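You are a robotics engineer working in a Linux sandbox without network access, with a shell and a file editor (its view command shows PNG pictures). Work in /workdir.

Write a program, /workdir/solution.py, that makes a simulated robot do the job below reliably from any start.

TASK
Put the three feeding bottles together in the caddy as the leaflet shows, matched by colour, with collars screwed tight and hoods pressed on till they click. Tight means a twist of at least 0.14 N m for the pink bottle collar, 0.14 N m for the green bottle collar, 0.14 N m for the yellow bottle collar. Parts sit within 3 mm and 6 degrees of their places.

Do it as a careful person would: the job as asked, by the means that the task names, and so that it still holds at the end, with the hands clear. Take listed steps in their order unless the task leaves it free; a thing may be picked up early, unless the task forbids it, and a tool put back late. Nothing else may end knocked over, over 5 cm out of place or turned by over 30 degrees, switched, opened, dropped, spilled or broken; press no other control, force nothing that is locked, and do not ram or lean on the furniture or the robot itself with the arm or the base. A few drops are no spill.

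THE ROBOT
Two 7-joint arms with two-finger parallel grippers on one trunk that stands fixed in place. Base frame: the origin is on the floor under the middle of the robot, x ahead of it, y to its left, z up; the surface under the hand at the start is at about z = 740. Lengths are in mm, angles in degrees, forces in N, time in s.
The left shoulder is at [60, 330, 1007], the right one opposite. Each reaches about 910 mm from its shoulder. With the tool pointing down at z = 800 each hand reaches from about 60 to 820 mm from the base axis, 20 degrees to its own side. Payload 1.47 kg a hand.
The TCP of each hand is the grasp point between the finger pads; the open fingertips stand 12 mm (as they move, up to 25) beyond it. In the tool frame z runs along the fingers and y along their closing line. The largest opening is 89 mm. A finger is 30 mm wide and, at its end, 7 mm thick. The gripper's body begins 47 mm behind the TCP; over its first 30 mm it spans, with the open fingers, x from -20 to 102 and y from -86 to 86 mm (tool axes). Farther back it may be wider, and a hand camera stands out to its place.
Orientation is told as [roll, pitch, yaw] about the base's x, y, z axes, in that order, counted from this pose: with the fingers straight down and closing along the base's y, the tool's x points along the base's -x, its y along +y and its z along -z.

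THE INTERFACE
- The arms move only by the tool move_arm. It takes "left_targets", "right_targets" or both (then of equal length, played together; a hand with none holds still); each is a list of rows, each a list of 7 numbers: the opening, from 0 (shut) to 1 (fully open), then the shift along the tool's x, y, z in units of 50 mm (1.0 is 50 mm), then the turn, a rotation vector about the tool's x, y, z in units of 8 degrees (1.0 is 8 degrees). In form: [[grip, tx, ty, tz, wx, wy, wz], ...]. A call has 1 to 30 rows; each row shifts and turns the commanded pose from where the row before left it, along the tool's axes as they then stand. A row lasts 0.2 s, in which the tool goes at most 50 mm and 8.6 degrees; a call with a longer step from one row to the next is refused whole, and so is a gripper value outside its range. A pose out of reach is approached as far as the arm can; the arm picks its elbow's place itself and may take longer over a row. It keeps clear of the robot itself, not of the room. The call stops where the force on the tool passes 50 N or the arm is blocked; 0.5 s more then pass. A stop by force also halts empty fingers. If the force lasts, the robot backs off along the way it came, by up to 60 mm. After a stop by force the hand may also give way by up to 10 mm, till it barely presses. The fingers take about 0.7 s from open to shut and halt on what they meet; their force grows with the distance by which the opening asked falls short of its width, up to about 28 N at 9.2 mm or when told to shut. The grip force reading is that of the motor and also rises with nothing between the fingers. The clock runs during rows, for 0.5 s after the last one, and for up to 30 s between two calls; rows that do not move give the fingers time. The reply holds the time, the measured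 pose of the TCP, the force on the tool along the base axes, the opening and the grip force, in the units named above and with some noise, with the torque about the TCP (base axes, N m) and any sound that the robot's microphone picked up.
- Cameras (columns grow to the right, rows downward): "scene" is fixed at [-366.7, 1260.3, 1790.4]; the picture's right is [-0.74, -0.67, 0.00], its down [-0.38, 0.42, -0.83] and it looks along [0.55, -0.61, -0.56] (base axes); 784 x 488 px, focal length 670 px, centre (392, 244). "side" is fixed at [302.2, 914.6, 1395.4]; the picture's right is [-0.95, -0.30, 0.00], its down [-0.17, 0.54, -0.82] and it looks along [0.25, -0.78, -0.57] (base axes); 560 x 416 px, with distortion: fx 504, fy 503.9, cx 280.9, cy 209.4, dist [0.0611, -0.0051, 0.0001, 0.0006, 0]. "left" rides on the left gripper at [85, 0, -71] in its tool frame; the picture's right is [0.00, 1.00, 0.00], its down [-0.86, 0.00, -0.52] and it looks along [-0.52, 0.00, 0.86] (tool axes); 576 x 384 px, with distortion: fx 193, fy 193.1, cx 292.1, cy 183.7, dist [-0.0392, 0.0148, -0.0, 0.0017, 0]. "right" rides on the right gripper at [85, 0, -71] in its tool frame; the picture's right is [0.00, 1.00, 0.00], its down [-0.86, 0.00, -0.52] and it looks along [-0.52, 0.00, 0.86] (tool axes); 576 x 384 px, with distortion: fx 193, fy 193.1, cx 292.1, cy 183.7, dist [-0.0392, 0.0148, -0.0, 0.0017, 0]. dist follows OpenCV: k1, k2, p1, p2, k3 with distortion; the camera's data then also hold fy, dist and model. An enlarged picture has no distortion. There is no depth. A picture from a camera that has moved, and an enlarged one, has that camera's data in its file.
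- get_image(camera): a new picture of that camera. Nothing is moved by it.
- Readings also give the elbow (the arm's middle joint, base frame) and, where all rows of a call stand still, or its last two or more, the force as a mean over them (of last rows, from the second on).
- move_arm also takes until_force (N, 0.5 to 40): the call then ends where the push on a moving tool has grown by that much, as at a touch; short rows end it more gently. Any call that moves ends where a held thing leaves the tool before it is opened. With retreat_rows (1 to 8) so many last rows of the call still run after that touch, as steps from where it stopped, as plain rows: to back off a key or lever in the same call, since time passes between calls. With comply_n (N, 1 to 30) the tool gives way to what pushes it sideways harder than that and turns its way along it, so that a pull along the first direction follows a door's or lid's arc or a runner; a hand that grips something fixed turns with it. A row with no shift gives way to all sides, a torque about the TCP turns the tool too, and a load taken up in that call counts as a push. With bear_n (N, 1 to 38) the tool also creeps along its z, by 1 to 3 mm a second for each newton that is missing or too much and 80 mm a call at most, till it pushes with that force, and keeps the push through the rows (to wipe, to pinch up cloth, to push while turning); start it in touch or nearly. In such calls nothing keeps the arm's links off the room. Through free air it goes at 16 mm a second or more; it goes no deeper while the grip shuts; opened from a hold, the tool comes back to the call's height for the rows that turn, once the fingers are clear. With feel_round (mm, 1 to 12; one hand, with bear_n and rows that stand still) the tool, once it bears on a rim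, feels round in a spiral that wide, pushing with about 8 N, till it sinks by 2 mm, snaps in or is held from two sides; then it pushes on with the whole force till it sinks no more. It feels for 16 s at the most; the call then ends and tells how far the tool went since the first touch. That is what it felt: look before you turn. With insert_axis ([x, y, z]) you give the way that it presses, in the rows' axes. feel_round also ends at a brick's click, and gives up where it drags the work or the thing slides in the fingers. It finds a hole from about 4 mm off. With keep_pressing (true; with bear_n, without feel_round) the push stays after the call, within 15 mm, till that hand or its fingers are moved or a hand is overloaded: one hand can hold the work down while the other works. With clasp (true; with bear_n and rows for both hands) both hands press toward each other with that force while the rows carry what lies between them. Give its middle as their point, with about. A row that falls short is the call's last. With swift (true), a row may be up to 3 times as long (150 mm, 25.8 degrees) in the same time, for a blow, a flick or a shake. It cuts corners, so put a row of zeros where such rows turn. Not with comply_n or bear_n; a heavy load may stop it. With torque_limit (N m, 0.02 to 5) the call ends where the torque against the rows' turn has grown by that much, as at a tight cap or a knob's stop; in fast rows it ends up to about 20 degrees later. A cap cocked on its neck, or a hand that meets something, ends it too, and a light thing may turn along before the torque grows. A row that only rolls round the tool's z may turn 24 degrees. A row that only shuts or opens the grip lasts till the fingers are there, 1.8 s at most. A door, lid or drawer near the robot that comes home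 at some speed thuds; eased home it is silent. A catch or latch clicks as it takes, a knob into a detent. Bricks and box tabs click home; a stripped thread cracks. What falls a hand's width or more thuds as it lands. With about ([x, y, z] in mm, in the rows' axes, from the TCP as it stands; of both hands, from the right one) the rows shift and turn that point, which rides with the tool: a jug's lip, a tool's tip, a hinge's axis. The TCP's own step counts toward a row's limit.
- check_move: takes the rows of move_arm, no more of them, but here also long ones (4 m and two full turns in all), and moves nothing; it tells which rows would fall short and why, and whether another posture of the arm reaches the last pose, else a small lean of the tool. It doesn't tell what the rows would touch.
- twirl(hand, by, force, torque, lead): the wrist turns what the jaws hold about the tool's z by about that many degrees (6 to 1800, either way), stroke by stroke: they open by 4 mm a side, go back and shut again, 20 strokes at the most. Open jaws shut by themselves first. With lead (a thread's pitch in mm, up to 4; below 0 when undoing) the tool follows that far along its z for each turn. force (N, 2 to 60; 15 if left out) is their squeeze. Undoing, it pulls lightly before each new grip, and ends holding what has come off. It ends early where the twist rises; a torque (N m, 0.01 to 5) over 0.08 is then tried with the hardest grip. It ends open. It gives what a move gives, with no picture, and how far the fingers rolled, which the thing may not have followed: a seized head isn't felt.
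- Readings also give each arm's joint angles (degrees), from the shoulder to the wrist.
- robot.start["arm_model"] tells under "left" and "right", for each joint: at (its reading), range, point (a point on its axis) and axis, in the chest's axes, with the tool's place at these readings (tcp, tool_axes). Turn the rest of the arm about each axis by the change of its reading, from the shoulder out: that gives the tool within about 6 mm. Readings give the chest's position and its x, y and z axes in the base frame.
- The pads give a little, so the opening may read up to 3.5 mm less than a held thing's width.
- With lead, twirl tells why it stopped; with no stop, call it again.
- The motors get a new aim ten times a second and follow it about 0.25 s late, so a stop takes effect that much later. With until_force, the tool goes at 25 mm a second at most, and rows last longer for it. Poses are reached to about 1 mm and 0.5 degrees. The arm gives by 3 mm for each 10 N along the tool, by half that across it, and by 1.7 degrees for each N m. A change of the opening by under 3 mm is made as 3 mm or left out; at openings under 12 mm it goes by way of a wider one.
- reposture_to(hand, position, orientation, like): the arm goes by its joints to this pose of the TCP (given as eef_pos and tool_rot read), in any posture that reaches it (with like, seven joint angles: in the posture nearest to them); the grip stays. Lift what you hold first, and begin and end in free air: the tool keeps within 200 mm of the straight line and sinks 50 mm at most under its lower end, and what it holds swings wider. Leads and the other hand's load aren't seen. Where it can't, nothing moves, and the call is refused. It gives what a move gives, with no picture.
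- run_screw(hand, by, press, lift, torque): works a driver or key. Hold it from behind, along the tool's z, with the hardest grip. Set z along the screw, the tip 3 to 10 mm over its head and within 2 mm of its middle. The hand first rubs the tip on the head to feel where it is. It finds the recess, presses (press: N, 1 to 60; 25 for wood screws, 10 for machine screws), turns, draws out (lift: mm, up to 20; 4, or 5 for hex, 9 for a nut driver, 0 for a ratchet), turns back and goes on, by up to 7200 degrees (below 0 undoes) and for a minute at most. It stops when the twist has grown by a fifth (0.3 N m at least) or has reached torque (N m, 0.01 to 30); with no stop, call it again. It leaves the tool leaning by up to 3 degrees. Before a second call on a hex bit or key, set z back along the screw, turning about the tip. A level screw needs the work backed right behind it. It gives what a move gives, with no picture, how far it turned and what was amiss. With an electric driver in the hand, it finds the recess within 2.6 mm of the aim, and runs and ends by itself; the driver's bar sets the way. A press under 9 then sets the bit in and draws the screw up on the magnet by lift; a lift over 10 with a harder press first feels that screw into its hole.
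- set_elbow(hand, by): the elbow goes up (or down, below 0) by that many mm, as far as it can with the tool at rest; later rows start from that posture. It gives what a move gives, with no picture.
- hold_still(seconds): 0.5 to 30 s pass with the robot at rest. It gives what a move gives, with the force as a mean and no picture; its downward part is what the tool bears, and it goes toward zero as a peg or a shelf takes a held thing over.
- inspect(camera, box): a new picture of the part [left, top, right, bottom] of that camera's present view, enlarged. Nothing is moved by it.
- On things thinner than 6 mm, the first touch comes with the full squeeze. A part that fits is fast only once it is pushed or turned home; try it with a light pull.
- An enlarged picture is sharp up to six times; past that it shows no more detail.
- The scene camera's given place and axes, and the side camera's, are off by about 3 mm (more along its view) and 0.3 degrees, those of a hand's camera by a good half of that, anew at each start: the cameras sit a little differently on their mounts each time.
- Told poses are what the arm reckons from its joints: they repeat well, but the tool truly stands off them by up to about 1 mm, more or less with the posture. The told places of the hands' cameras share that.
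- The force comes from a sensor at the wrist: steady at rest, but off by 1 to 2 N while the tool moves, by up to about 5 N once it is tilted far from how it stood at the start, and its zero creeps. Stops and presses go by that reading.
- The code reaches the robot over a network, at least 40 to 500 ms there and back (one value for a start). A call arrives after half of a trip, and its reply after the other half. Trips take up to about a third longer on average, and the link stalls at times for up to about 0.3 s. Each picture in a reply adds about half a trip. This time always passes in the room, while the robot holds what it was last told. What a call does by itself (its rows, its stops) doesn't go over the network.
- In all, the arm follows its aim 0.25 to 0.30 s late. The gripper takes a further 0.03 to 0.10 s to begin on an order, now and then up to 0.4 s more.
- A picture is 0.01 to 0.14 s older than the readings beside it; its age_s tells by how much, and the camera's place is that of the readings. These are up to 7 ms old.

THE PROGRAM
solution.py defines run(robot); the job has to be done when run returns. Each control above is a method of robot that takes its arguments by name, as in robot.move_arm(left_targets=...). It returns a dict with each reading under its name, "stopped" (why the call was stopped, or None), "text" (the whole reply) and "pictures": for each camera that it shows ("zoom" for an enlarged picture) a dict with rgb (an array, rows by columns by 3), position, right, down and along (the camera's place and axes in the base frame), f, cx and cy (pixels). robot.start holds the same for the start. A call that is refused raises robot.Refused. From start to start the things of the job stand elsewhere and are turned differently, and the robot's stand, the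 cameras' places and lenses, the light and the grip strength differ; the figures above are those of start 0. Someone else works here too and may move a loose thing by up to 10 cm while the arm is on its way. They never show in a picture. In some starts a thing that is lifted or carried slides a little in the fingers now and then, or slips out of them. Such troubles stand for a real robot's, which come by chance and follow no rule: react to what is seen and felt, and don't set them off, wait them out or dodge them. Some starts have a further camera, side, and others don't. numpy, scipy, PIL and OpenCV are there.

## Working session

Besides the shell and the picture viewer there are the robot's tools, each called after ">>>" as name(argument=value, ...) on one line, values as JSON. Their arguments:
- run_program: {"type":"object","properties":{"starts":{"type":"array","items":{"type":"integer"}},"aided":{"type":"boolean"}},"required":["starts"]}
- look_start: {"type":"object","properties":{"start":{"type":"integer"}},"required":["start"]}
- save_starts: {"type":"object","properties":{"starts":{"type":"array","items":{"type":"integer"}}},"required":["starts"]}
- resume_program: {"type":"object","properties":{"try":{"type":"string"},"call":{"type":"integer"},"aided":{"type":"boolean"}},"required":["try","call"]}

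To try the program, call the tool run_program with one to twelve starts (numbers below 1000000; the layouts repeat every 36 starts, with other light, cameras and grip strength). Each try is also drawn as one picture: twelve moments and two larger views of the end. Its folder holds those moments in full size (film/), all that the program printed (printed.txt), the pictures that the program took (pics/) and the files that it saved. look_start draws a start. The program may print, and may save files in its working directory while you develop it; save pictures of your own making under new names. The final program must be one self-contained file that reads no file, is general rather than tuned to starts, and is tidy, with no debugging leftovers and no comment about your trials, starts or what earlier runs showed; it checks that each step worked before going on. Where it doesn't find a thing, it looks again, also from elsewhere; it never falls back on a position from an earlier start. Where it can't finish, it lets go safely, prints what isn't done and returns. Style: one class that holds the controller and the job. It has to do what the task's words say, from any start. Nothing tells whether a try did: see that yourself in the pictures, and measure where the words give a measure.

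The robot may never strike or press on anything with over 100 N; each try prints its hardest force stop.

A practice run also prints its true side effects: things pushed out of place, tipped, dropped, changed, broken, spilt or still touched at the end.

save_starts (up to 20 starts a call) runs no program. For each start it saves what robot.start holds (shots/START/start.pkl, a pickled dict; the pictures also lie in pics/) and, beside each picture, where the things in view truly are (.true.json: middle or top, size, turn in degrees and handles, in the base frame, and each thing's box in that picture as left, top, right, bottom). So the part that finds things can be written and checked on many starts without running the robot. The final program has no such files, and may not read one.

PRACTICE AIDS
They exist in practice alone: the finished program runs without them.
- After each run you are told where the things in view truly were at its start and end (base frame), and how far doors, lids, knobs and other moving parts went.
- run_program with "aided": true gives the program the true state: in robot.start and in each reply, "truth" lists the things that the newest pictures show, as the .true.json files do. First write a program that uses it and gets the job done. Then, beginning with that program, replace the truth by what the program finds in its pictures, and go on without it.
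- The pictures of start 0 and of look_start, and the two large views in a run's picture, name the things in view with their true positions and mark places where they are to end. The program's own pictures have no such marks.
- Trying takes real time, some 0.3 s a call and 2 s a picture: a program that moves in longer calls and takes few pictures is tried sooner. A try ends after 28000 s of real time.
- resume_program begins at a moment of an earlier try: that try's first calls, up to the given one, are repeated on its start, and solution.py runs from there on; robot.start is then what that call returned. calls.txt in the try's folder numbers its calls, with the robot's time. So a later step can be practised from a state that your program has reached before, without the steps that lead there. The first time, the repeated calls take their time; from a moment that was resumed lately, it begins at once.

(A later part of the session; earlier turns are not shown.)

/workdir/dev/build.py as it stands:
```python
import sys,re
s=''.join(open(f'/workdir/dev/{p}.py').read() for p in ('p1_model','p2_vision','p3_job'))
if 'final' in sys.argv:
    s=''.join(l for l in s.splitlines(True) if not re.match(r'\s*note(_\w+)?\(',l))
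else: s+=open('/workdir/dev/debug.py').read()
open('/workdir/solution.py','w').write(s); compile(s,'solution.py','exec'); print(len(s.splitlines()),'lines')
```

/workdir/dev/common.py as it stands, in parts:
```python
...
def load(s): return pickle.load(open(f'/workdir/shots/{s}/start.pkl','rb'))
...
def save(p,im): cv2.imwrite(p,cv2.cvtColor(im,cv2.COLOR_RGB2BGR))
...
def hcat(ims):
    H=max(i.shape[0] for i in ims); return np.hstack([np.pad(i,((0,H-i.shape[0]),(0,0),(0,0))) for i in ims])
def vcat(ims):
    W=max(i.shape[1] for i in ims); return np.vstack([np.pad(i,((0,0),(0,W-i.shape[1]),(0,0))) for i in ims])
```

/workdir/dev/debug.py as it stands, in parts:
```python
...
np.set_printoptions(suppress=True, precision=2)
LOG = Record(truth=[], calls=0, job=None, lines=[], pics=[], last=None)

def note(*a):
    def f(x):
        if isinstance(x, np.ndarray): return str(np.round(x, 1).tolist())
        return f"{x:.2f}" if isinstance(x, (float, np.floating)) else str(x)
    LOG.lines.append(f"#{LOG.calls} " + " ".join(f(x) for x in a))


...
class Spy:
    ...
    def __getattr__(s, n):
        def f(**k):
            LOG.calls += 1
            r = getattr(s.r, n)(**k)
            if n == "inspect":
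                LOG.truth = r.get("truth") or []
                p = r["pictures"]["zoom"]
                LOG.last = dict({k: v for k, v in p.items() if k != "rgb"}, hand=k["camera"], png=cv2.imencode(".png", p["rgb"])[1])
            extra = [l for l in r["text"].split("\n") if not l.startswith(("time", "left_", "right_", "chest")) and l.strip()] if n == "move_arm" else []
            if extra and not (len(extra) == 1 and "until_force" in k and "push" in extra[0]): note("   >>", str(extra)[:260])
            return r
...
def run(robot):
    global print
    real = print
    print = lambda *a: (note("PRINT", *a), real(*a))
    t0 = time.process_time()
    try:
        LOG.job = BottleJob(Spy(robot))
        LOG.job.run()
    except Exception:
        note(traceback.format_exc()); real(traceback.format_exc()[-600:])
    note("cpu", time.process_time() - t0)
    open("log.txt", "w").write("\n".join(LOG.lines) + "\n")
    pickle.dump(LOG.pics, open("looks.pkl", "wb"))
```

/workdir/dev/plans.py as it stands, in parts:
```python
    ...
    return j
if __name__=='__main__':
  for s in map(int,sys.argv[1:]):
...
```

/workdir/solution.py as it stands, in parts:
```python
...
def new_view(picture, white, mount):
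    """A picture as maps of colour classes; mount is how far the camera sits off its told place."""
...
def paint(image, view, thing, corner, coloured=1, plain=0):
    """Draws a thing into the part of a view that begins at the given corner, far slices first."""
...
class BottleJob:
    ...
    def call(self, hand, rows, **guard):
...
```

```bash
cd /workdir && cat runs/015_start21/log.txt | cut -c1-250; echo; cat runs/015_start1/log.txt | cut -c1-250
```

```text
#1    >> ["left joints allow a turn about the tool's z of: [200.0, -250.0]"]
#2    >> ["right joints allow a turn about the tool's z of: [250.0, -200.0]"]
#3    >> ["left joints allow a turn about the tool's z of: [210.0, -240.0]"]
#5    >> ["left joints allow a turn about the tool's z of: [240.0, -180.0]"]
#7    >> ["left joints allow a turn about the tool's z of: [210.0, -140.0]"]
#9    >> ["left joints allow a turn about the tool's z of: [150.0, -190.0]"]
#11 mount left [-1.6, -0.6, -2.8] 0.91
#12    >> ["left joints allow a turn about the tool's z of: [200.0, -250.0]"]
#13    >> ["right joints allow a turn about the tool's z of: [240.0, -210.0]"]
#15    >> ["right joints allow a turn about the tool's z of: [180.0, -250.0]"]
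#17    >> ["right joints allow a turn about the tool's z of: [140.0, -210.0]"]
#19    >> ["right joints allow a turn about the tool's z of: [190.0, -160.0]"]
#21 mount right [1.8, 2.3, -1.4] 0.93
#22    >> ["right joints allow a turn about the tool's z of: [250.0, -200.0]"]
#22 rack 0.73 [652.0, -170.0, 0.0] 0
#22 leaf 0.60 [762.0, 28.0, 0.0] 2
#22 rings 0.50 [526.0, 2.0, 0.0] 270.00
#22 SURVEY 15 of 15 []
#23 check left 0 0.00 every row is in reach
#23 PLAN bottle pink left 0 0.00 [601.4, 479.0, 740.0] [0.0, 0.0, 15.4] [0.0, -0.0, -26.6]
#24    >> ["left joints allow a turn about the tool's z of: [210.0, -180.0]"]
#25   review bottle pink [602.7, 477.6, 740.0] 0.67 381 ERR [0.7, 0.6, 0.5] 0
#26    >> ["left joints allow a turn about the tool's z of: [210.0, -180.0]"]
#27    >> ["left joints allow a turn about the tool's z of: [210.0, -210.0]"]
#28   grasp bottle pink [602.5, 477.4, 740.0] 0.77 635 ERR [0.5, 0.4, 0.5] 0
#29    >> ["left joints allow a turn about the tool's z of: [210.0, -210.0]"]
#29 width 52.40 27.90 [0.3, -0.3, -0.4]
#30    >> ["left joints allow a turn about the tool's z of: [210.0, -180.0]"]
#31    >> ["left joints allow a turn about the tool's z of: [170.0, -170.0]"]
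#32   target ring pink [527.0, 98.0, 770.0] 0.86 1187 ERR [0.3, 0.0, 0.0] 0
#32   held bottle dz -0.36 0.76 638 o 52.40 ERR [0.8, -0.9, 0.4] 0
#33    >> ["left joints allow a turn about the tool's z of: [210.0, -170.0]"]
#34    >> ["left joints allow a turn about the tool's z of: [210.0, -170.0]"]
#35    >> ["left joints allow a turn about the tool's z of: [210.0, -170.0]"]
#36    >> ["left joints allow a turn about the tool's z of: [210.0, -170.0]"]
#37   held bottle dz 0.13 0.75 619 o 52.40 ERR [0.7, -0.5, -0.4] 0
#38    >> ["left joints allow a turn about the tool's z of: [210.0, -180.0]", "stopped in row 5 (left hand): the force on the tool changed by as much as was asked; the commanded pose now lies on the row's line, as far along as the tool got"]
#38 touch True [0.8, -0.3, 0.1] [-0.2, 0.5, 0.6]
#39    >> ["left joints allow a turn about the tool's z of: [210.0, -180.0]"]
#40    >> ["left joints allow a turn about the tool's z of: [210.0, -170.0]"]
#41   placed bottle pink [528.2, 98.0, 746.0] 0.73 401 ERR [1.2, -0.0, 0.5] 0
#42 check left 8 4.00 every row is in reach
#42 PLAN bottle green left 8 4.00 [689.3, 119.1, 740.0] [7.6, -2.5, -18.5] [6.5, -4.6, -35.1]
#43    >> ["left joints allow a turn about the tool's z of: [200.0, -180.0]"]
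#44   review bottle green [689.3, 117.3, 740.0] 0.59 280 ERR [0.3, -0.7, 0.5] 0
#45    >> ["left joints allow a turn about the tool's z of: [200.0, -180.0]"]
#46    >> ["left joints allow a turn about the tool's z of: [200.0, -200.0]"]
#47   grasp bottle green [689.3, 118.1, 740.0] 0.75 471 ERR [0.3, 0.1, 0.5] 0
#48    >> ["left joints allow a turn about the tool's z of: [200.0, -200.0]"]
#48 width 53.20 27.30 [-0.1, 0.4, -0.6]
#49    >> ["left joints allow a turn about the tool's z of: [200.0, -180.0]"]
#50    >> ["left joints allow a turn about the tool's z of: [170.0, -170.0]"]
#51   target ring green [525.6, 3.1, 770.0] 0.87 1100 ERR [0.6, 0.1, 0.0] 0
#51   held bottle dz -11.29 0.69 436 o 52.80 ERR [0.7, -1.3, 13.8] 1
#52    >> ["left joints allow a turn about the tool's z of: [210.0, -170.0]"]
#53    >> ["left joints allow a turn about the tool's z of: [210.0, -180.0]"]
#54   held bottle dz -11.65 0.73 421 o 52.80 ERR [0.1, -0.7, 13.6] 1
#55    >> ["left joints allow a turn about the tool's z of: [210.0, -180.0]", "stopped in row 4 (left hand): the force on the tool changed by as much as was asked; the commanded pose now lies on the row's line, as far along as the tool got"]
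#55 touch True [0.6, 0.1, 13.5] [0.5, -1.0, 0.6]
#55 PRINT Setback: the green bottle does not go in
#56    >> ["left joints allow a turn about the tool's z of: [210.0, -170.0]"]
#57    >> ["left joints allow a turn about the tool's z of: [200.0, -180.0]"]
#58    >> ["left joints allow a turn about the tool's z of: [200.0, -190.0]"]
#59    >> ["left joints allow a turn about the tool's z of: [200.0, -200.0]", "stopped in row 3 (left hand): the force on the tool changed by as much as was asked; the commanded pose now lies on the row's line, as far along as the tool got"]
#60    >> ["left joints allow a turn about the tool's z of: [200.0, -200.0]"]
#61    >> ["left joints allow a turn about the tool's z of: [200.0, -180.0]"]
#62    >> ["left joints allow a turn about the tool's z of: [200.0, -250.0]"]
#63    >> ["right joints allow a turn about the tool's z of: [250.0, -200.0]"]
#64    >> ["left joints allow a turn about the tool's z of: [210.0, -240.0]"]
#66    >> ["left joints allow a turn about the tool's z of: [240.0, -150.0]"]
#68    >> ["left joints allow a turn about the tool's z of: [200.0, -190.0]"]
#70    >> ["left joints allow a turn about the tool's z of: [150.0, -220.0]"]
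#72    >> ["left joints allow a turn about the tool's z of: [200.0, -260.0]"]
#73    >> ["right joints allow a turn about the tool's z of: [240.0, -210.0]"]
#75    >> ["right joints allow a turn about the tool's z of: [180.0, -240.0]"]
#77    >> ["right joints allow a turn about the tool's z of: [130.0, -230.0]"]
#79    >> ["right joints allow a turn about the tool's z of: [200.0, -150.0]"]
#81    >> ["right joints allow a turn about the tool's z of: [260.0, -200.0]"]
#81 SURVEY 14 of 14 []
#82 check left 8 4.00 every row is in reach
#82 PLAN bottle green left 8 4.00 [688.1, 119.6, 740.0] [7.6, -2.5, -18.5] [6.5, -4.6, -35.1]
#83    >> ["left joints allow a turn about the tool's z of: [200.0, -170.0]"]
#84   review bottle green [688.8, 117.9, 740.0] 0.58 284 ERR [0.8, -0.1, 0.5] 0
#85    >> ["left joints allow a turn about the tool's z of: [200.0, -170.0]"]
#86    >> ["left joints allow a turn about the tool's z of: [200.0, -200.0]"]
#87   grasp bottle green [688.6, 118.2, 740.0] 0.75 469 ERR [0.6, 0.2, 0.5] 0
#88    >> ["left joints allow a turn about the tool's z of: [200.0, -200.0]"]
#88 width 52.40 27.50 [-0.5, 0.1, -0.5]
#89    >> ["left joints allow a turn about the tool's z of: [200.0, -170.0]"]
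#90    >> ["left joints allow a turn about the tool's z of: [220.0, -170.0]"]
#91   target ring green [526.2, 3.4, 770.0] 0.87 1126 ERR [1.2, 0.4, 0.0] 0
#91   held bottle dz -0.81 0.68 469 o 52.40 ERR [0.2, -0.4, 0.4] 0
#92    >> ["left joints allow a turn about the tool's z of: [210.0, -170.0]"]
#93    >> ["left joints allow a turn about the tool's z of: [210.0, -170.0]"]
#94    >> ["left joints allow a turn about the tool's z of: [210.0, -170.0]"]
#95    >> ["left joints allow a turn about the tool's z of: [210.0, -170.0]"]
#96   held bottle dz -0.51 0.76 452 o 52.40 ERR [0.4, 0.3, 0.2] 0
#97    >> ["left joints allow a turn about the tool's z of: [210.0, -210.0]", "stopped in row 5 (left hand): the force on the tool changed by as much as was asked; the commanded pose now lies on the row's line, as far along as the tool got"]
#97 touch True [0.1, -0.7, 0.1] [0.1, -0.1, 0.6]
#98    >> ["left joints allow a turn about the tool's z of: [210.0, -210.0]"]
#99    >> ["left joints allow a turn about the tool's z of: [210.0, -170.0]"]
#100   placed bottle green [526.8, 2.6, 746.0] 0.73 299 ERR [0.8, -0.4, 0.5] 0
#101 check left 46 44.68 every row is in reach
#101 PLAN bottle yellow left 46 44.68 [823.1, 298.6, 740.0] [31.2, -33.8, -47.4] [45.9, 2.2, 2.8]
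#102    >> ["left joints allow a turn about the tool's z of: [140.0, -260.0]"]
#103   review hood pink [644.3, 356.0, 740.0] 0.00 0 ERR [-0.7, 0.0, 0.0] 0
#103   review bottle yellow [823.1, 298.6, 740.0] 0.00 0 ERR [1.1, 1.6, 0.5] 0
#104    >> ["left joints allow a turn about the tool's z of: [140.0, -260.0]"]
#105    >> ["left joints allow a turn about the tool's z of: [140.0, -270.0]"]
#106   grasp bottle yellow [823.1, 298.6, 740.0] 0.00 0 ERR [1.1, 1.6, 0.5] 0
#106 PRINT Setback: the bottle is not between the fingers
#107    >> ["left joints allow a turn about the tool's z of: [140.0, -260.0]"]
#108    >> ["left joints allow a turn about the tool's z of: [200.0, -190.0]"]
#109    >> ["right joints allow a turn about the tool's z of: [260.0, -200.0]"]
#110    >> ["left joints allow a turn about the tool's z of: [210.0, -180.0]"]
#112    >> ["left joints allow a turn about the tool's z of: [260.0, -120.0]"]
#114    >> ["left joints allow a turn about the tool's z of: [200.0, -140.0]"]
#116    >> ["left joints allow a turn about the tool's z of: [200.0, -190.0]"]
#118    >> ["left joints allow a turn about the tool's z of: [200.0, -190.0]"]
#119    >> ["right joints allow a turn about the tool's z of: [240.0, -210.0]"]
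#121    >> ["right joints allow a turn about the tool's z of: [60.0, -240.0]"]
#123    >> ["right joints allow a turn about the tool's z of: [190.0, -200.0]"]
#125    >> ["right joints allow a turn about the tool's z of: [230.0, -150.0]"]
#127    >> ["right joints allow a turn about the tool's z of: [260.0, -200.0]"]
#127 SURVEY 13 of 13 []
#128 check left 46 46.10 every row is in reach
#128 PLAN bottle yellow left 46 46.10 [823.1, 297.8, 740.0] [21.3, -40.8, -62.4] [45.9, 2.2, 2.8]
#129    >> ["left joints allow a turn about the tool's z of: [120.0, -260.0]"]
#130   review hood pink [643.9, 355.9, 740.0] 0.00 0 ERR [-1.1, -0.1, 0.0] 0
#130   review bottle yellow [823.1, 297.8, 740.0] 0.00 0 ERR [1.1, 0.8, 0.5] 0
#131    >> ["left joints allow a turn about the tool's z of: [120.0, -260.0]"]
#132    >> ["left joints allow a turn about the tool's z of: [120.0, -270.0]"]
#133   grasp bottle yellow [823.1, 297.8, 740.0] 0.00 0 ERR [1.1, 0.8, 0.5] 0
#133 PRINT Setback: the bottle is not between the fingers
#134    >> ["left joints allow a turn about the tool's z of: [120.0, -260.0]"]
#135    >> ["left joints allow a turn about the tool's z of: [200.0, -190.0]"]
#136    >> ["right joints allow a turn about the tool's z of: [260.0, -200.0]"]
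#137    >> ["left joints allow a turn about the tool's z of: [210.0, -180.0]"]
#139    >> ["left joints allow a turn about the tool's z of: [260.0, -120.0]"]
#141    >> ["left joints allow a turn about the tool's z of: [210.0, -140.0]"]
#143    >> ["left joints allow a turn about the tool's z of: [200.0, -190.0]"]
#145    >> ["left joints allow a turn about the tool's z of: [200.0, -190.0]"]
#146    >> ["right joints allow a turn about the tool's z of: [250.0, -210.0]"]
#148    >> ["right joints allow a turn about the tool's z of: [20.0, -240.0]"]
#150    >> ["right joints allow a turn about the tool's z of: [190.0, -200.0]"]
#152    >> ["right joints allow a turn about the tool's z of: [230.0, -150.0]"]
#154    >> ["right joints allow a turn about the tool's z of: [260.0, -200.0]"]
#154 SURVEY 13 of 13 []
#155 check left 46 46.18 every row is in reach
#155 PLAN bottle yellow left 46 46.18 [823.6, 298.1, 740.0] [21.3, -40.8, -62.4] [45.9, 2.2, 2.8]
#156    >> ["left joints allow a turn about the tool's z of: [120.0, -260.0]"]
#157   review hood pink [644.4, 355.8, 740.0] 0.00 0 ERR [-0.6, -0.2, 0.0] 0
#157   review bottle yellow [823.6, 298.1, 740.0] 0.00 0 ERR [1.6, 1.1, 0.5] 0
#158    >> ["left joints allow a turn about the tool's z of: [120.0, -260.0]"]
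#159    >> ["left joints allow a turn about the tool's z of: [120.0, -270.0]"]
#160   grasp bottle yellow [823.6, 298.1, 740.0] 0.00 0 ERR [1.6, 1.1, 0.5] 0
#160 PRINT Setback: the bottle is not between the fingers
#161    >> ["left joints allow a turn about the tool's z of: [120.0, -260.0]"]
#162    >> ["left joints allow a turn about the tool's z of: [200.0, -190.0]"]
#163    >> ["right joints allow a turn about the tool's z of: [260.0, -200.0]"]
#163 PRINT Not done: the yellow bottle, the tube of the pink bottle, the tube of the green bottle, the tube of the yellow bottle, the teat of the pink bottle, the teat of the green bottle, the teat of the yellow bottle, the collar of the pink bottle,
#163 cpu 21.09

#1    >> ["left joints allow a turn about the tool's z of: [200.0, -250.0]"]
#2    >> ["right joints allow a turn about the tool's z of: [250.0, -200.0]"]
#3    >> ["left joints allow a turn about the tool's z of: [210.0, -240.0]"]
#5    >> ["left joints allow a turn about the tool's z of: [240.0, -180.0]"]
#7    >> ["left joints allow a turn about the tool's z of: [230.0, -130.0]"]
#9    >> ["left joints allow a turn about the tool's z of: [150.0, -200.0]"]
#11 mount left [-0.1, -1.1, -1.5] 0.89
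#12    >> ["left joints allow a turn about the tool's z of: [200.0, -260.0]"]
#13    >> ["right joints allow a turn about the tool's z of: [240.0, -210.0]"]
#15    >> ["right joints allow a turn about the tool's z of: [180.0, -250.0]"]
#17    >> ["right joints allow a turn about the tool's z of: [140.0, -210.0]"]
#19    >> ["right joints allow a turn about the tool's z of: [190.0, -160.0]"]
#21 mount right [1.6, 0.5, -2.5] 0.90
#22    >> ["right joints allow a turn about the tool's z of: [250.0, -200.0]"]
#22 rack 0.67 [700.0, -172.0, 0.0] 0
#22 leaf 0.56 [862.0, -14.0, 0.0] 0
#22 rings 0.73 [580.0, 42.0, 0.0] 96.00
#22 SURVEY 15 of 15 []
#23 check left 8 4.81 every row is in reach
#23 PLAN bottle pink left 8 4.81 [709.5, 355.1, 740.0] [7.8, -1.8, -12.8] [6.5, -4.7, -35.8]
#24    >> ["left joints allow a turn about the tool's z of: [190.0, -200.0]"]
#25   review bottle pink [710.1, 355.4, 740.0] 0.62 282 ERR [1.1, -0.6, 0.5] 0
#26    >> ["left joints allow a turn about the tool's z of: [190.0, -200.0]"]
#27    >> ["left joints allow a turn about the tool's z of: [190.0, -210.0]"]
#28   grasp bottle pink [709.9, 355.4, 740.0] 0.74 474 ERR [0.9, -0.6, 0.5] 0
#29    >> ["left joints allow a turn about the tool's z of: [190.0, -210.0]"]
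#29 width 53.60 27.80 [-0.6, 0.1, -0.3]
#30    >> ["left joints allow a turn about the tool's z of: [180.0, -190.0]"]
#31    >> ["left joints allow a turn about the tool's z of: [210.0, -170.0]"]
#32   target ring pink [589.0, -51.5, 770.0] 0.85 1107 ERR [0.0, -1.0, 0.0] 0
#32   held bottle dz -0.17 0.73 476 o 53.60 ERR [-0.1, -1.8, 0.1] 0
#33    >> ["left joints allow a turn about the tool's z of: [200.0, -170.0]"]
#34    >> ["left joints allow a turn about the tool's z of: [200.0, -200.0]"]
#35   held bottle dz -0.26 0.73 453 o 53.60 ERR [0.0, -1.7, 0.4] 0
#36    >> ["left joints allow a turn about the tool's z of: [210.0, -200.0]", "stopped in row 5 (left hand): the force on the tool changed by as much as was asked; the commanded pose now lies on the row's line, as far along as the tool got"]
< truncated lines 199-268 >
...s allow a turn about the tool's z of: [210.0, -170.0]", "stopped in row 3 (left hand): the force on the tool changed by as much as was asked; the commanded pose now lies on the row's line, as far along as the tool got"]
#94 touch True [0.3, -0.6, -0.3] [0.0, 0.2, 0.5]
#95    >> ["left joints allow a turn about the tool's z of: [210.0, -170.0]"]
#96    >> ["left joints allow a turn about the tool's z of: [210.0, -170.0]"]
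#97   placed tube blue [569.5, 137.3, 817.0] 0.94 968 ERR [0.5, -0.7, 0.2] 0
#98 check left 8 5.40 every row is in reach
#98 PLAN tube green left 8 5.40 [691.2, 87.9, 740.0] [7.5, -2.9, -21.0] [7.0, -3.9, -29.0]
#99    >> ["left joints allow a turn about the tool's z of: [200.0, -180.0]"]
#100   review tube blue [692.2, 88.0, 740.0] 0.91 1136 ERR [1.2, -1.0, 0.2] 0
#101    >> ["left joints allow a turn about the tool's z of: [200.0, -190.0]"]
#102    >> ["left joints allow a turn about the tool's z of: [200.0, -190.0]"]
#103   grasp tube blue [691.6, 88.3, 740.0] 0.92 1149 ERR [0.6, -0.7, 0.2] 0
#104    >> ["left joints allow a turn about the tool's z of: [200.0, -190.0]"]
#104 width 17.80 27.90 [-0.5, 0.1, -0.1]
#105    >> ["left joints allow a turn about the tool's z of: [190.0, -170.0]"]
#106    >> ["left joints allow a turn about the tool's z of: [200.0, -170.0]"]
#107   target bottle green [578.9, 43.3, 746.0] 0.73 437 ERR [0.9, -0.7, 0.5] 0
#107   held tube dz -1.45 0.85 751 o 17.80 ERR [0.6, -1.1, 0.9] 0
#108    >> ["left joints allow a turn about the tool's z of: [210.0, -170.0]"]
#109    >> ["left joints allow a turn about the tool's z of: [210.0, -170.0]"]
#110    >> ["left joints allow a turn about the tool's z of: [210.0, -170.0]"]
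#111    >> ["left joints allow a turn about the tool's z of: [210.0, -170.0]"]
#112   held tube dz -0.79 0.82 771 o 17.80 ERR [-0.1, -1.2, -0.1] 0
#113    >> ["left joints allow a turn about the tool's z of: [210.0, -170.0]", "stopped in row 3 (left hand): the force on the tool changed by as much as was asked; the commanded pose now lies on the row's line, as far along as the tool got"]
#113 touch True [0.1, 0.1, 0.1] [0.1, -0.3, 0.7]
#114    >> ["left joints allow a turn about the tool's z of: [210.0, -170.0]"]
#115    >> ["left joints allow a turn about the tool's z of: [210.0, -170.0]"]
#116   placed tube blue [578.7, 43.4, 817.0] 0.94 1006 ERR [-0.3, -0.6, 0.2] 0
#117 check right 22 12.66 every row is in reach
#117 PLAN tube pink right 22 12.66 [775.8, -127.1, 740.0] [21.2, 6.0, 15.8] [19.5, 10.2, 27.8]
#118    >> ["left joints allow a turn about the tool's z of: [200.0, -250.0]"]
#119    >> ["right joints allow a turn about the tool's z of: [190.0, -200.0]"]
#120   review tube blue [776.4, -125.4, 740.0] 0.93 1180 ERR [0.4, 0.6, 0.2] 0
#121    >> ["right joints allow a turn about the tool's z of: [200.0, -200.0]"]
#122    >> ["right joints allow a turn about the tool's z of: [200.0, -200.0]"]
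#123   grasp tube blue [775.9, -125.3, 740.0] 0.96 1178 ERR [-0.1, 0.7, 0.2] 0
#124    >> ["right joints allow a turn about the tool's z of: [200.0, -200.0]"]
#125    >> ["right joints allow a turn about the tool's z of: [200.0, -200.0]"]
#125 width 17.80 28.10 [-1.5, -0.7, -0.2]
#126    >> ["right joints allow a turn about the tool's z of: [190.0, -190.0]"]
#127    >> ["right joints allow a turn about the tool's z of: [220.0, -220.0]"]
#128   target bottle pink [588.0, -51.4, 746.0] 0.64 400 ERR [-0.0, -0.4, 0.5] 0
#128   held tube dz -0.88 0.92 706 o 17.80 ERR [0.5, -0.0, 0.1] 1
#129    >> ["right joints allow a turn about the tool's z of: [170.0, -180.0]"]
#130    >> ["right joints allow a turn about the tool's z of: [180.0, -210.0]"]
#131   held tube dz -0.69 0.86 823 o 17.80 ERR [0.3, 0.7, 0.1] 1
#132    >> ["right joints allow a turn about the tool's z of: [210.0, -210.0]", "stopped in row 3 (right hand): the force on the tool changed by as much as was asked; the commanded pose now lies on the row's line, as far along as the tool got"]
#132 touch True [1.0, -0.0, 0.2] [0.0, 1.1, 0.8]
#133    >> ["right joints allow a turn about the tool's z of: [210.0, -210.0]"]
#134    >> ["right joints allow a turn about the tool's z of: [180.0, -210.0]"]
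#135   placed tube blue [588.7, -50.8, 817.0] 0.93 1066 ERR [-0.3, 0.2, 0.2] 0
#136 check right 0 0.00 every row is in reach
#136 PLAN teat green right 0 0.00 [564.6, -197.5, 740.0] [0.0, 0.0, 14.7] [0.0, 0.0, 35.7]
#137    >> ["right joints allow a turn about the tool's z of: [170.0, -180.0]"]
#138   review teat yellow [565.6, -197.2, 740.0] 0.83 991 ERR [0.6, -0.2, 0.0] 0
#139    >> ["right joints allow a turn about the tool's z of: [210.0, -210.0]"]
#140    >> ["right joints allow a turn about the tool's z of: [210.0, -210.0]"]
#141   grasp teat yellow [566.3, -195.7, 740.0] 0.89 1017 ERR [1.3, 1.3, 0.0] 0
#142    >> ["right joints allow a turn about the tool's z of: [210.0, -210.0]"]
#143    >> ["right joints allow a turn about the tool's z of: [210.0, -210.0]"]
#143 width 25.20 5.90 [0.4, 2.2, 0.1]
#144    >> ["right joints allow a turn about the tool's z of: [180.0, -210.0]", 'stopped in row 2 (right hand): the held thing left the tool; the commanded pose is now the measured one']
#144 PRINT Setback: the right arm stopped short (stopped in row 2 (right hand): the held thing left the tool; the commanded pose is now the measured one)
#145    >> ["right joints allow a turn about the tool's z of: [170.0, -180.0]"]
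#146    >> ["right joints allow a turn about the tool's z of: [170.0, -180.0]"]
#147    >> ["right joints allow a turn about the tool's z of: [210.0, -210.0]"]
#148    >> ["right joints allow a turn about the tool's z of: [210.0, -210.0]", "stopped in row 3 (right hand): the force on the tool changed by as much as was asked; the commanded pose now lies on the row's line, as far along as the tool got"]
#149    >> ["right joints allow a turn about the tool's z of: [210.0, -210.0]"]
#150    >> ["right joints allow a turn about the tool's z of: [180.0, -180.0]"]
#151    >> ["left joints allow a turn about the tool's z of: [200.0, -250.0]"]
#152    >> ["right joints allow a turn about the tool's z of: [180.0, -180.0]"]
#153    >> ["left joints allow a turn about the tool's z of: [200.0, -250.0]"]
#154    >> ["right joints allow a turn about the tool's z of: [250.0, -200.0]"]
#155    >> ["left joints allow a turn about the tool's z of: [210.0, -240.0]"]
#157    >> ["left joints allow a turn about the tool's z of: [240.0, -120.0]"]
#159    >> ["left joints allow a turn about the tool's z of: [200.0, -190.0]"]
#161    >> ["left joints allow a turn about the tool's z of: [150.0, -220.0]"]
#163    >> ["left joints allow a turn about the tool's z of: [200.0, -260.0]"]
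#164    >> ["right joints allow a turn about the tool's z of: [240.0, -210.0]"]
#166    >> ["right joints allow a turn about the tool's z of: [180.0, -240.0]"]
#168    >> ["right joints allow a turn about the tool's z of: [140.0, -210.0]"]
#170    >> ["right joints allow a turn about the tool's z of: [200.0, -150.0]"]
#172    >> ["right joints allow a turn about the tool's z of: [250.0, -200.0]"]
#172 SURVEY 9 of 9 []
#173 check right 0 0.00 every row is in reach
#173 PLAN teat green right 0 0.00 [564.8, -198.0, 740.0] [0.0, 0.0, 14.7] [0.0, 0.0, 35.7]
#174    >> ["right joints allow a turn about the tool's z of: [170.0, -210.0]"]
#175   review teat yellow [565.0, -197.3, 740.0] 0.84 989 ERR [0.0, -0.3, 0.0] 0
#176    >> ["right joints allow a turn about the tool's z of: [170.0, -210.0]"]
#177    >> ["right joints allow a turn about the tool's z of: [210.0, -210.0]"]
#178   grasp teat yellow [565.7, -195.9, 740.0] 0.89 1031 ERR [0.7, 1.1, 0.0] 0
#179    >> ["right joints allow a turn about the tool's z of: [210.0, -210.0]"]
#180    >> ["right joints allow a turn about the tool's z of: [210.0, -210.0]"]
#180 width 25.50 4.30 [0.5, 2.0, -0.2]
#181    >> ["right joints allow a turn about the tool's z of: [170.0, -210.0]"]
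#182    >> ["right joints allow a turn about the tool's z of: [170.0, -210.0]"]
#183   target tube blue [578.4, 45.3, 817.0] 0.94 1158 ERR [-0.6, 1.3, 0.2] 0
#183   held teat dz 0.46 0.83 932 o 25.50 ERR [0.3, 1.9, -0.5] 0
#184    >> ["right joints allow a turn about the tool's z of: [170.0, -200.0]"]
#185    >> ["right joints allow a turn about the tool's z of: [170.0, -200.0]"]
#186    >> ["right joints allow a turn about the tool's z of: [170.0, -200.0]"]
#187    >> ["right joints allow a turn about the tool's z of: [170.0, -200.0]"]
#188   held teat dz 0.93 0.82 912 o 25.50 ERR [0.4, 1.9, 0.4] 0
#189    >> ["right joints allow a turn about the tool's z of: [170.0, -200.0]", "stopped in row 3 (right hand): the force on the tool changed by as much as was asked; the commanded pose now lies on the row's line, as far along as the tool got"]
#189 touch True [-0.0, 0.1, 10.5] [0.1, 0.7, -0.4]
#189 PRINT Setback: the teat of the green bottle does not go in
#190    >> ["right joints allow a turn about the tool's z of: [170.0, -200.0]"]
#191    >> ["right joints allow a turn about the tool's z of: [170.0, -210.0]"]
#192    >> ["right joints allow a turn about the tool's z of: [210.0, -210.0]"]
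#193    >> ["right joints allow a turn about the tool's z of: [210.0, -210.0]"]
#194    >> ["right joints allow a turn about the tool's z of: [210.0, -210.0]"]
#195    >> ["right joints allow a turn about the tool's z of: [170.0, -210.0]"]
#196    >> ["right joints allow a turn about the tool's z of: [170.0, -210.0]"]
#197    >> ["left joints allow a turn about the tool's z of: [200.0, -260.0]"]
#198    >> ["right joints allow a turn about the tool's z of: [250.0, -200.0]"]
#199    >> ["left joints allow a turn about the tool's z of: [210.0, -250.0]"]
#201    >> ["left joints allow a turn about the tool's z of: [240.0, -10.0]"]
#203    >> ["left joints allow a turn about the tool's z of: [200.0, -190.0]"]
#205    >> ["left joints allow a turn about the tool's z of: [150.0, -230.0]"]
#207    >> ["left joints allow a turn about the tool's z of: [200.0, -260.0]"]
#208    >> ["right joints allow a turn about the tool's z of: [250.0, -210.0]"]
#210    >> ["right joints allow a turn about the tool's z of: [70.0, -240.0]"]
#212    >> ["right joints allow a turn about the tool's z of: [190.0, -200.0]"]
#214    >> ["right joints allow a turn about the tool's z of: [230.0, -150.0]"]
#216    >> ["right joints allow a turn about the tool's z of: [260.0, -200.0]"]
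#216 SURVEY 9 of 9 []
#217 check right 0 0.00 every row is in reach
#217 PLAN teat green right 0 0.00 [565.2, -199.8, 740.0] [0.0, 0.0, 14.5] [0.0, 0.0, 35.7]
#218    >> ["right joints allow a turn about the tool's z of: [220.0, -170.0]"]
#219   review teat yellow [566.2, -199.0, 740.0] 0.85 993 ERR [0.2, -0.0, 0.0] 0
#220    >> ["right joints allow a turn about the tool's z of: [220.0, -160.0]"]
#221    >> ["right joints allow a turn about the tool's z of: [220.0, -170.0]"]
#222   grasp teat yellow [566.6, -198.5, 740.0] 0.90 1029 ERR [0.6, 0.5, 0.0] 0
#223    >> ["right joints allow a turn about the tool's z of: [220.0, -170.0]"]
#223 width 25.90 2.90 [0.0, 0.8, 0.9]
#224    >> ["right joints allow a turn about the tool's z of: [220.0, -170.0]"]
#225    >> ["right joints allow a turn about the tool's z of: [210.0, -170.0]"]
#226   target tube blue [578.9, 43.1, 817.0] 0.94 1156 ERR [0.9, 0.1, 0.2] 0
#226   held teat dz 0.08 0.84 927 o 25.50 ERR [1.1, 0.6, -0.4] 0
#227    >> ["right joints allow a turn about the tool's z of: [200.0, -170.0]"]
#228    >> ["right joints allow a turn about the tool's z of: [200.0, -170.0]"]
#229    >> ["right joints allow a turn about the tool's z of: [200.0, -170.0]"]
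#230    >> ["right joints allow a turn about the tool's z of: [200.0, -170.0]"]
#231   held teat dz 0.63 0.84 903 o 25.50 ERR [1.2, 0.7, 0.2] 0
#232    >> ["right joints allow a turn about the tool's z of: [200.0, -170.0]", "stopped in row 3 (right hand): the force on the tool changed by as much as was asked; the commanded pose now lies on the row's line, as far along as the tool got"]
#232 touch True [-0.4, -0.4, 9.9] [-0.5, 0.3, -0.4]
#232 PRINT Setback: the teat of the green bottle does not go in
#233    >> ["right joints allow a turn about the tool's z of: [200.0, -170.0]"]
#234    >> ["right joints allow a turn about the tool's z of: [220.0, -160.0]"]
#235    >> ["right joints allow a turn about the tool's z of: [220.0, -170.0]"]
#236    >> ["right joints allow a turn about the tool's z of: [220.0, -170.0]"]
#237    >> ["right joints allow a turn about the tool's z of: [220.0, -170.0]"]
#238    >> ["right joints allow a turn about the tool's z of: [220.0, -170.0]"]
#239    >> ["right joints allow a turn about the tool's z of: [220.0, -170.0]"]
#240    >> ["left joints allow a turn about the tool's z of: [200.0, -260.0]"]
#241    >> ["right joints allow a turn about the tool's z of: [260.0, -200.0]"]
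#242    >> ["left joints allow a turn about the tool's z of: [210.0, -250.0]"]
#244    >> ["left joints allow a turn about the tool's z of: [240.0, -30.0]"]
#246    >> ["left joints allow a turn about the tool's z of: [200.0, -190.0]"]
#248    >> ["left joints allow a turn about the tool's z of: [150.0, -230.0]"]
#250    >> ["left joints allow a turn about the tool's z of: [200.0, -260.0]"]
#251    >> ["right joints allow a turn about the tool's z of: [250.0, -210.0]"]
#253    >> ["right joints allow a turn about the tool's z of: [30.0, -240.0]"]
#255    >> ["right joints allow a turn about the tool's z of: [190.0, -200.0]"]
#257    >> ["right joints allow a turn about the tool's z of: [230.0, -150.0]"]
#259    >> ["right joints allow a turn about the tool's z of: [260.0, -200.0]"]
#259 SURVEY 9 of 9 []
#260 check right 0 0.00 every row is in reach
#260 PLAN teat green right 0 0.00 [567.2, -201.3, 740.0] [0.0, 0.0, 14.2] [0.0, 0.0, 35.7]
#261    >> ["right joints allow a turn about the tool's z of: [220.0, -160.0]"]
#262   review teat yellow [567.6, -200.5, 740.0] 0.84 999 ERR [-0.4, -0.5, 0.0] 0
#263    >> ["right joints allow a turn about the tool's z of: [220.0, -160.0]"]
#264    >> ["right joints allow a turn about the tool's z of: [220.0, -170.0]"]
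#265   grasp teat yellow [444.8, -152.5, 740.0] 0.00 0 ERR [-83.2, 9.5, 0.0] 0
#265 PRINT Setback: the teat is not between the fingers
#266    >> ["right joints allow a turn about the tool's z of: [220.0, -170.0]"]
#267    >> ["right joints allow a turn about the tool's z of: [220.0, -160.0]"]
#268    >> ["left joints allow a turn about the tool's z of: [200.0, -260.0]"]
#269    >> ["right joints allow a turn about the tool's z of: [260.0, -200.0]"]
#269 PRINT Not done: the teat of the pink bottle, the teat of the green bottle, the teat of the yellow bottle, the collar of the pink bottle, the collar of the green bottle, the collar of the yellow bottle, the hood of the pink bottle, the hood of th
#269 cpu 26.97
```

```bash
cd /workdir && python - <<'E'
s=open('dev/debug.py').read()
s=s.replace('''("time", "left_", "right_", "chest")''','''("time", "left_", "right_", "chest", "left joints allow", "right joints allow")''')
s=s.replace('''if extra and not (len(extra) == 1 and "until_force" in k and "push" in extra[0]): note("   >>", str(extra)[:260])''','''if extra and not (len(extra) == 1 and "until_force" in k and "as much as was asked" in extra[0]): note("   >>", str(extra)[:160])
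            if n == "move_arm": LOG.moves.append((LOG.calls, k, {a: b for a, b in r.items() if a not in ("pictures", "text", "truth")}))''')
s=s.replace("last=None)","last=None, moves=[])")
s=s.replace('''    pickle.dump(LOG.pics, open("looks.pkl", "wb"))''','''    pickle.dump(LOG.pics, open("looks.pkl", "wb"))
    pickle.dump(LOG.moves, open("moves.pkl", "wb"))''')
open('dev/debug.py','w').write(s)
E
cat > dev/looks.py <<'E'
# looks.py RUN call... : montage of looks with the modelled outline
import sys,pickle,numpy as np,cv2
sys.path.insert(0,'/workdir'); sys.path.insert(0,'/workdir/dev')
import solution as S
from common import *
def load_looks(run): return pickle.load(open(f'/workdir/runs/{run}/looks.pkl','rb'))
def view_of(L):
    p=dict(L['pic']); p['rgb']=cv2.imdecode(p['png'],1); h=p['hand']
    return p['rgb'],S.new_view(p,L['white'][h],L['mount'][h])
def outline(im,v,t,col=(255,255,255)):
    m=S.paint(np.zeros(im.shape[:2],np.uint8),v,t,0)
    c,_=cv2.findContours(m,cv2.RETR_LIST,cv2.CHAIN_APPROX_NONE); o=im.copy(); cv2.drawContours(o,c,-1,col,1)
    return cv2.addWeighted(im,.4,o,.6,0)
if __name__=='__main__':
    ims=[];run=None
    for a in sys.argv[1:]:
        if not a.isdigit(): run=a; LL=load_looks(a); continue
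        Ls=[l for l in LL if l['call']==int(a)]
        im,v=view_of(Ls[0])
        for L in Ls: im=outline(im,v,L['thing'])
        cv2.putText(im,f"{run} #{a} {Ls[0]['tag']}",(3,14),0,.45,(255,255,0)); ims.append(im)
    n=2 if len(ims)<=4 else 3
    M=vcat([hcat(ims[k:k+n]) for k in range(0,len(ims),n)])
    if n==3: M=cv2.resize(M,None,fx=.75,fy=.75,interpolation=cv2.INTER_AREA)
    save('/workdir/tmp/m.png',M)
E
python dev/build.py && python dev/looks.py 015_start21 103 106 51 54 015_start1 183 188; grep -n "teat" -i runs/00[6-9]_start21/printed.txt | head -20; ls runs/007_start21
```

```text
1137 lines
runs/007_start21/printed.txt:26:   TRUE teat [526.0, 2.0, 890.0] -163.0 0 [869.0, 912.0]
runs/007_start21/printed.txt:34:   TRUE teat [525.0, 3.0, 891.0] -162.0 0 [869.0, 912.0]
calls.txt
film
film.png
pics
printed.txt
solution.py
```

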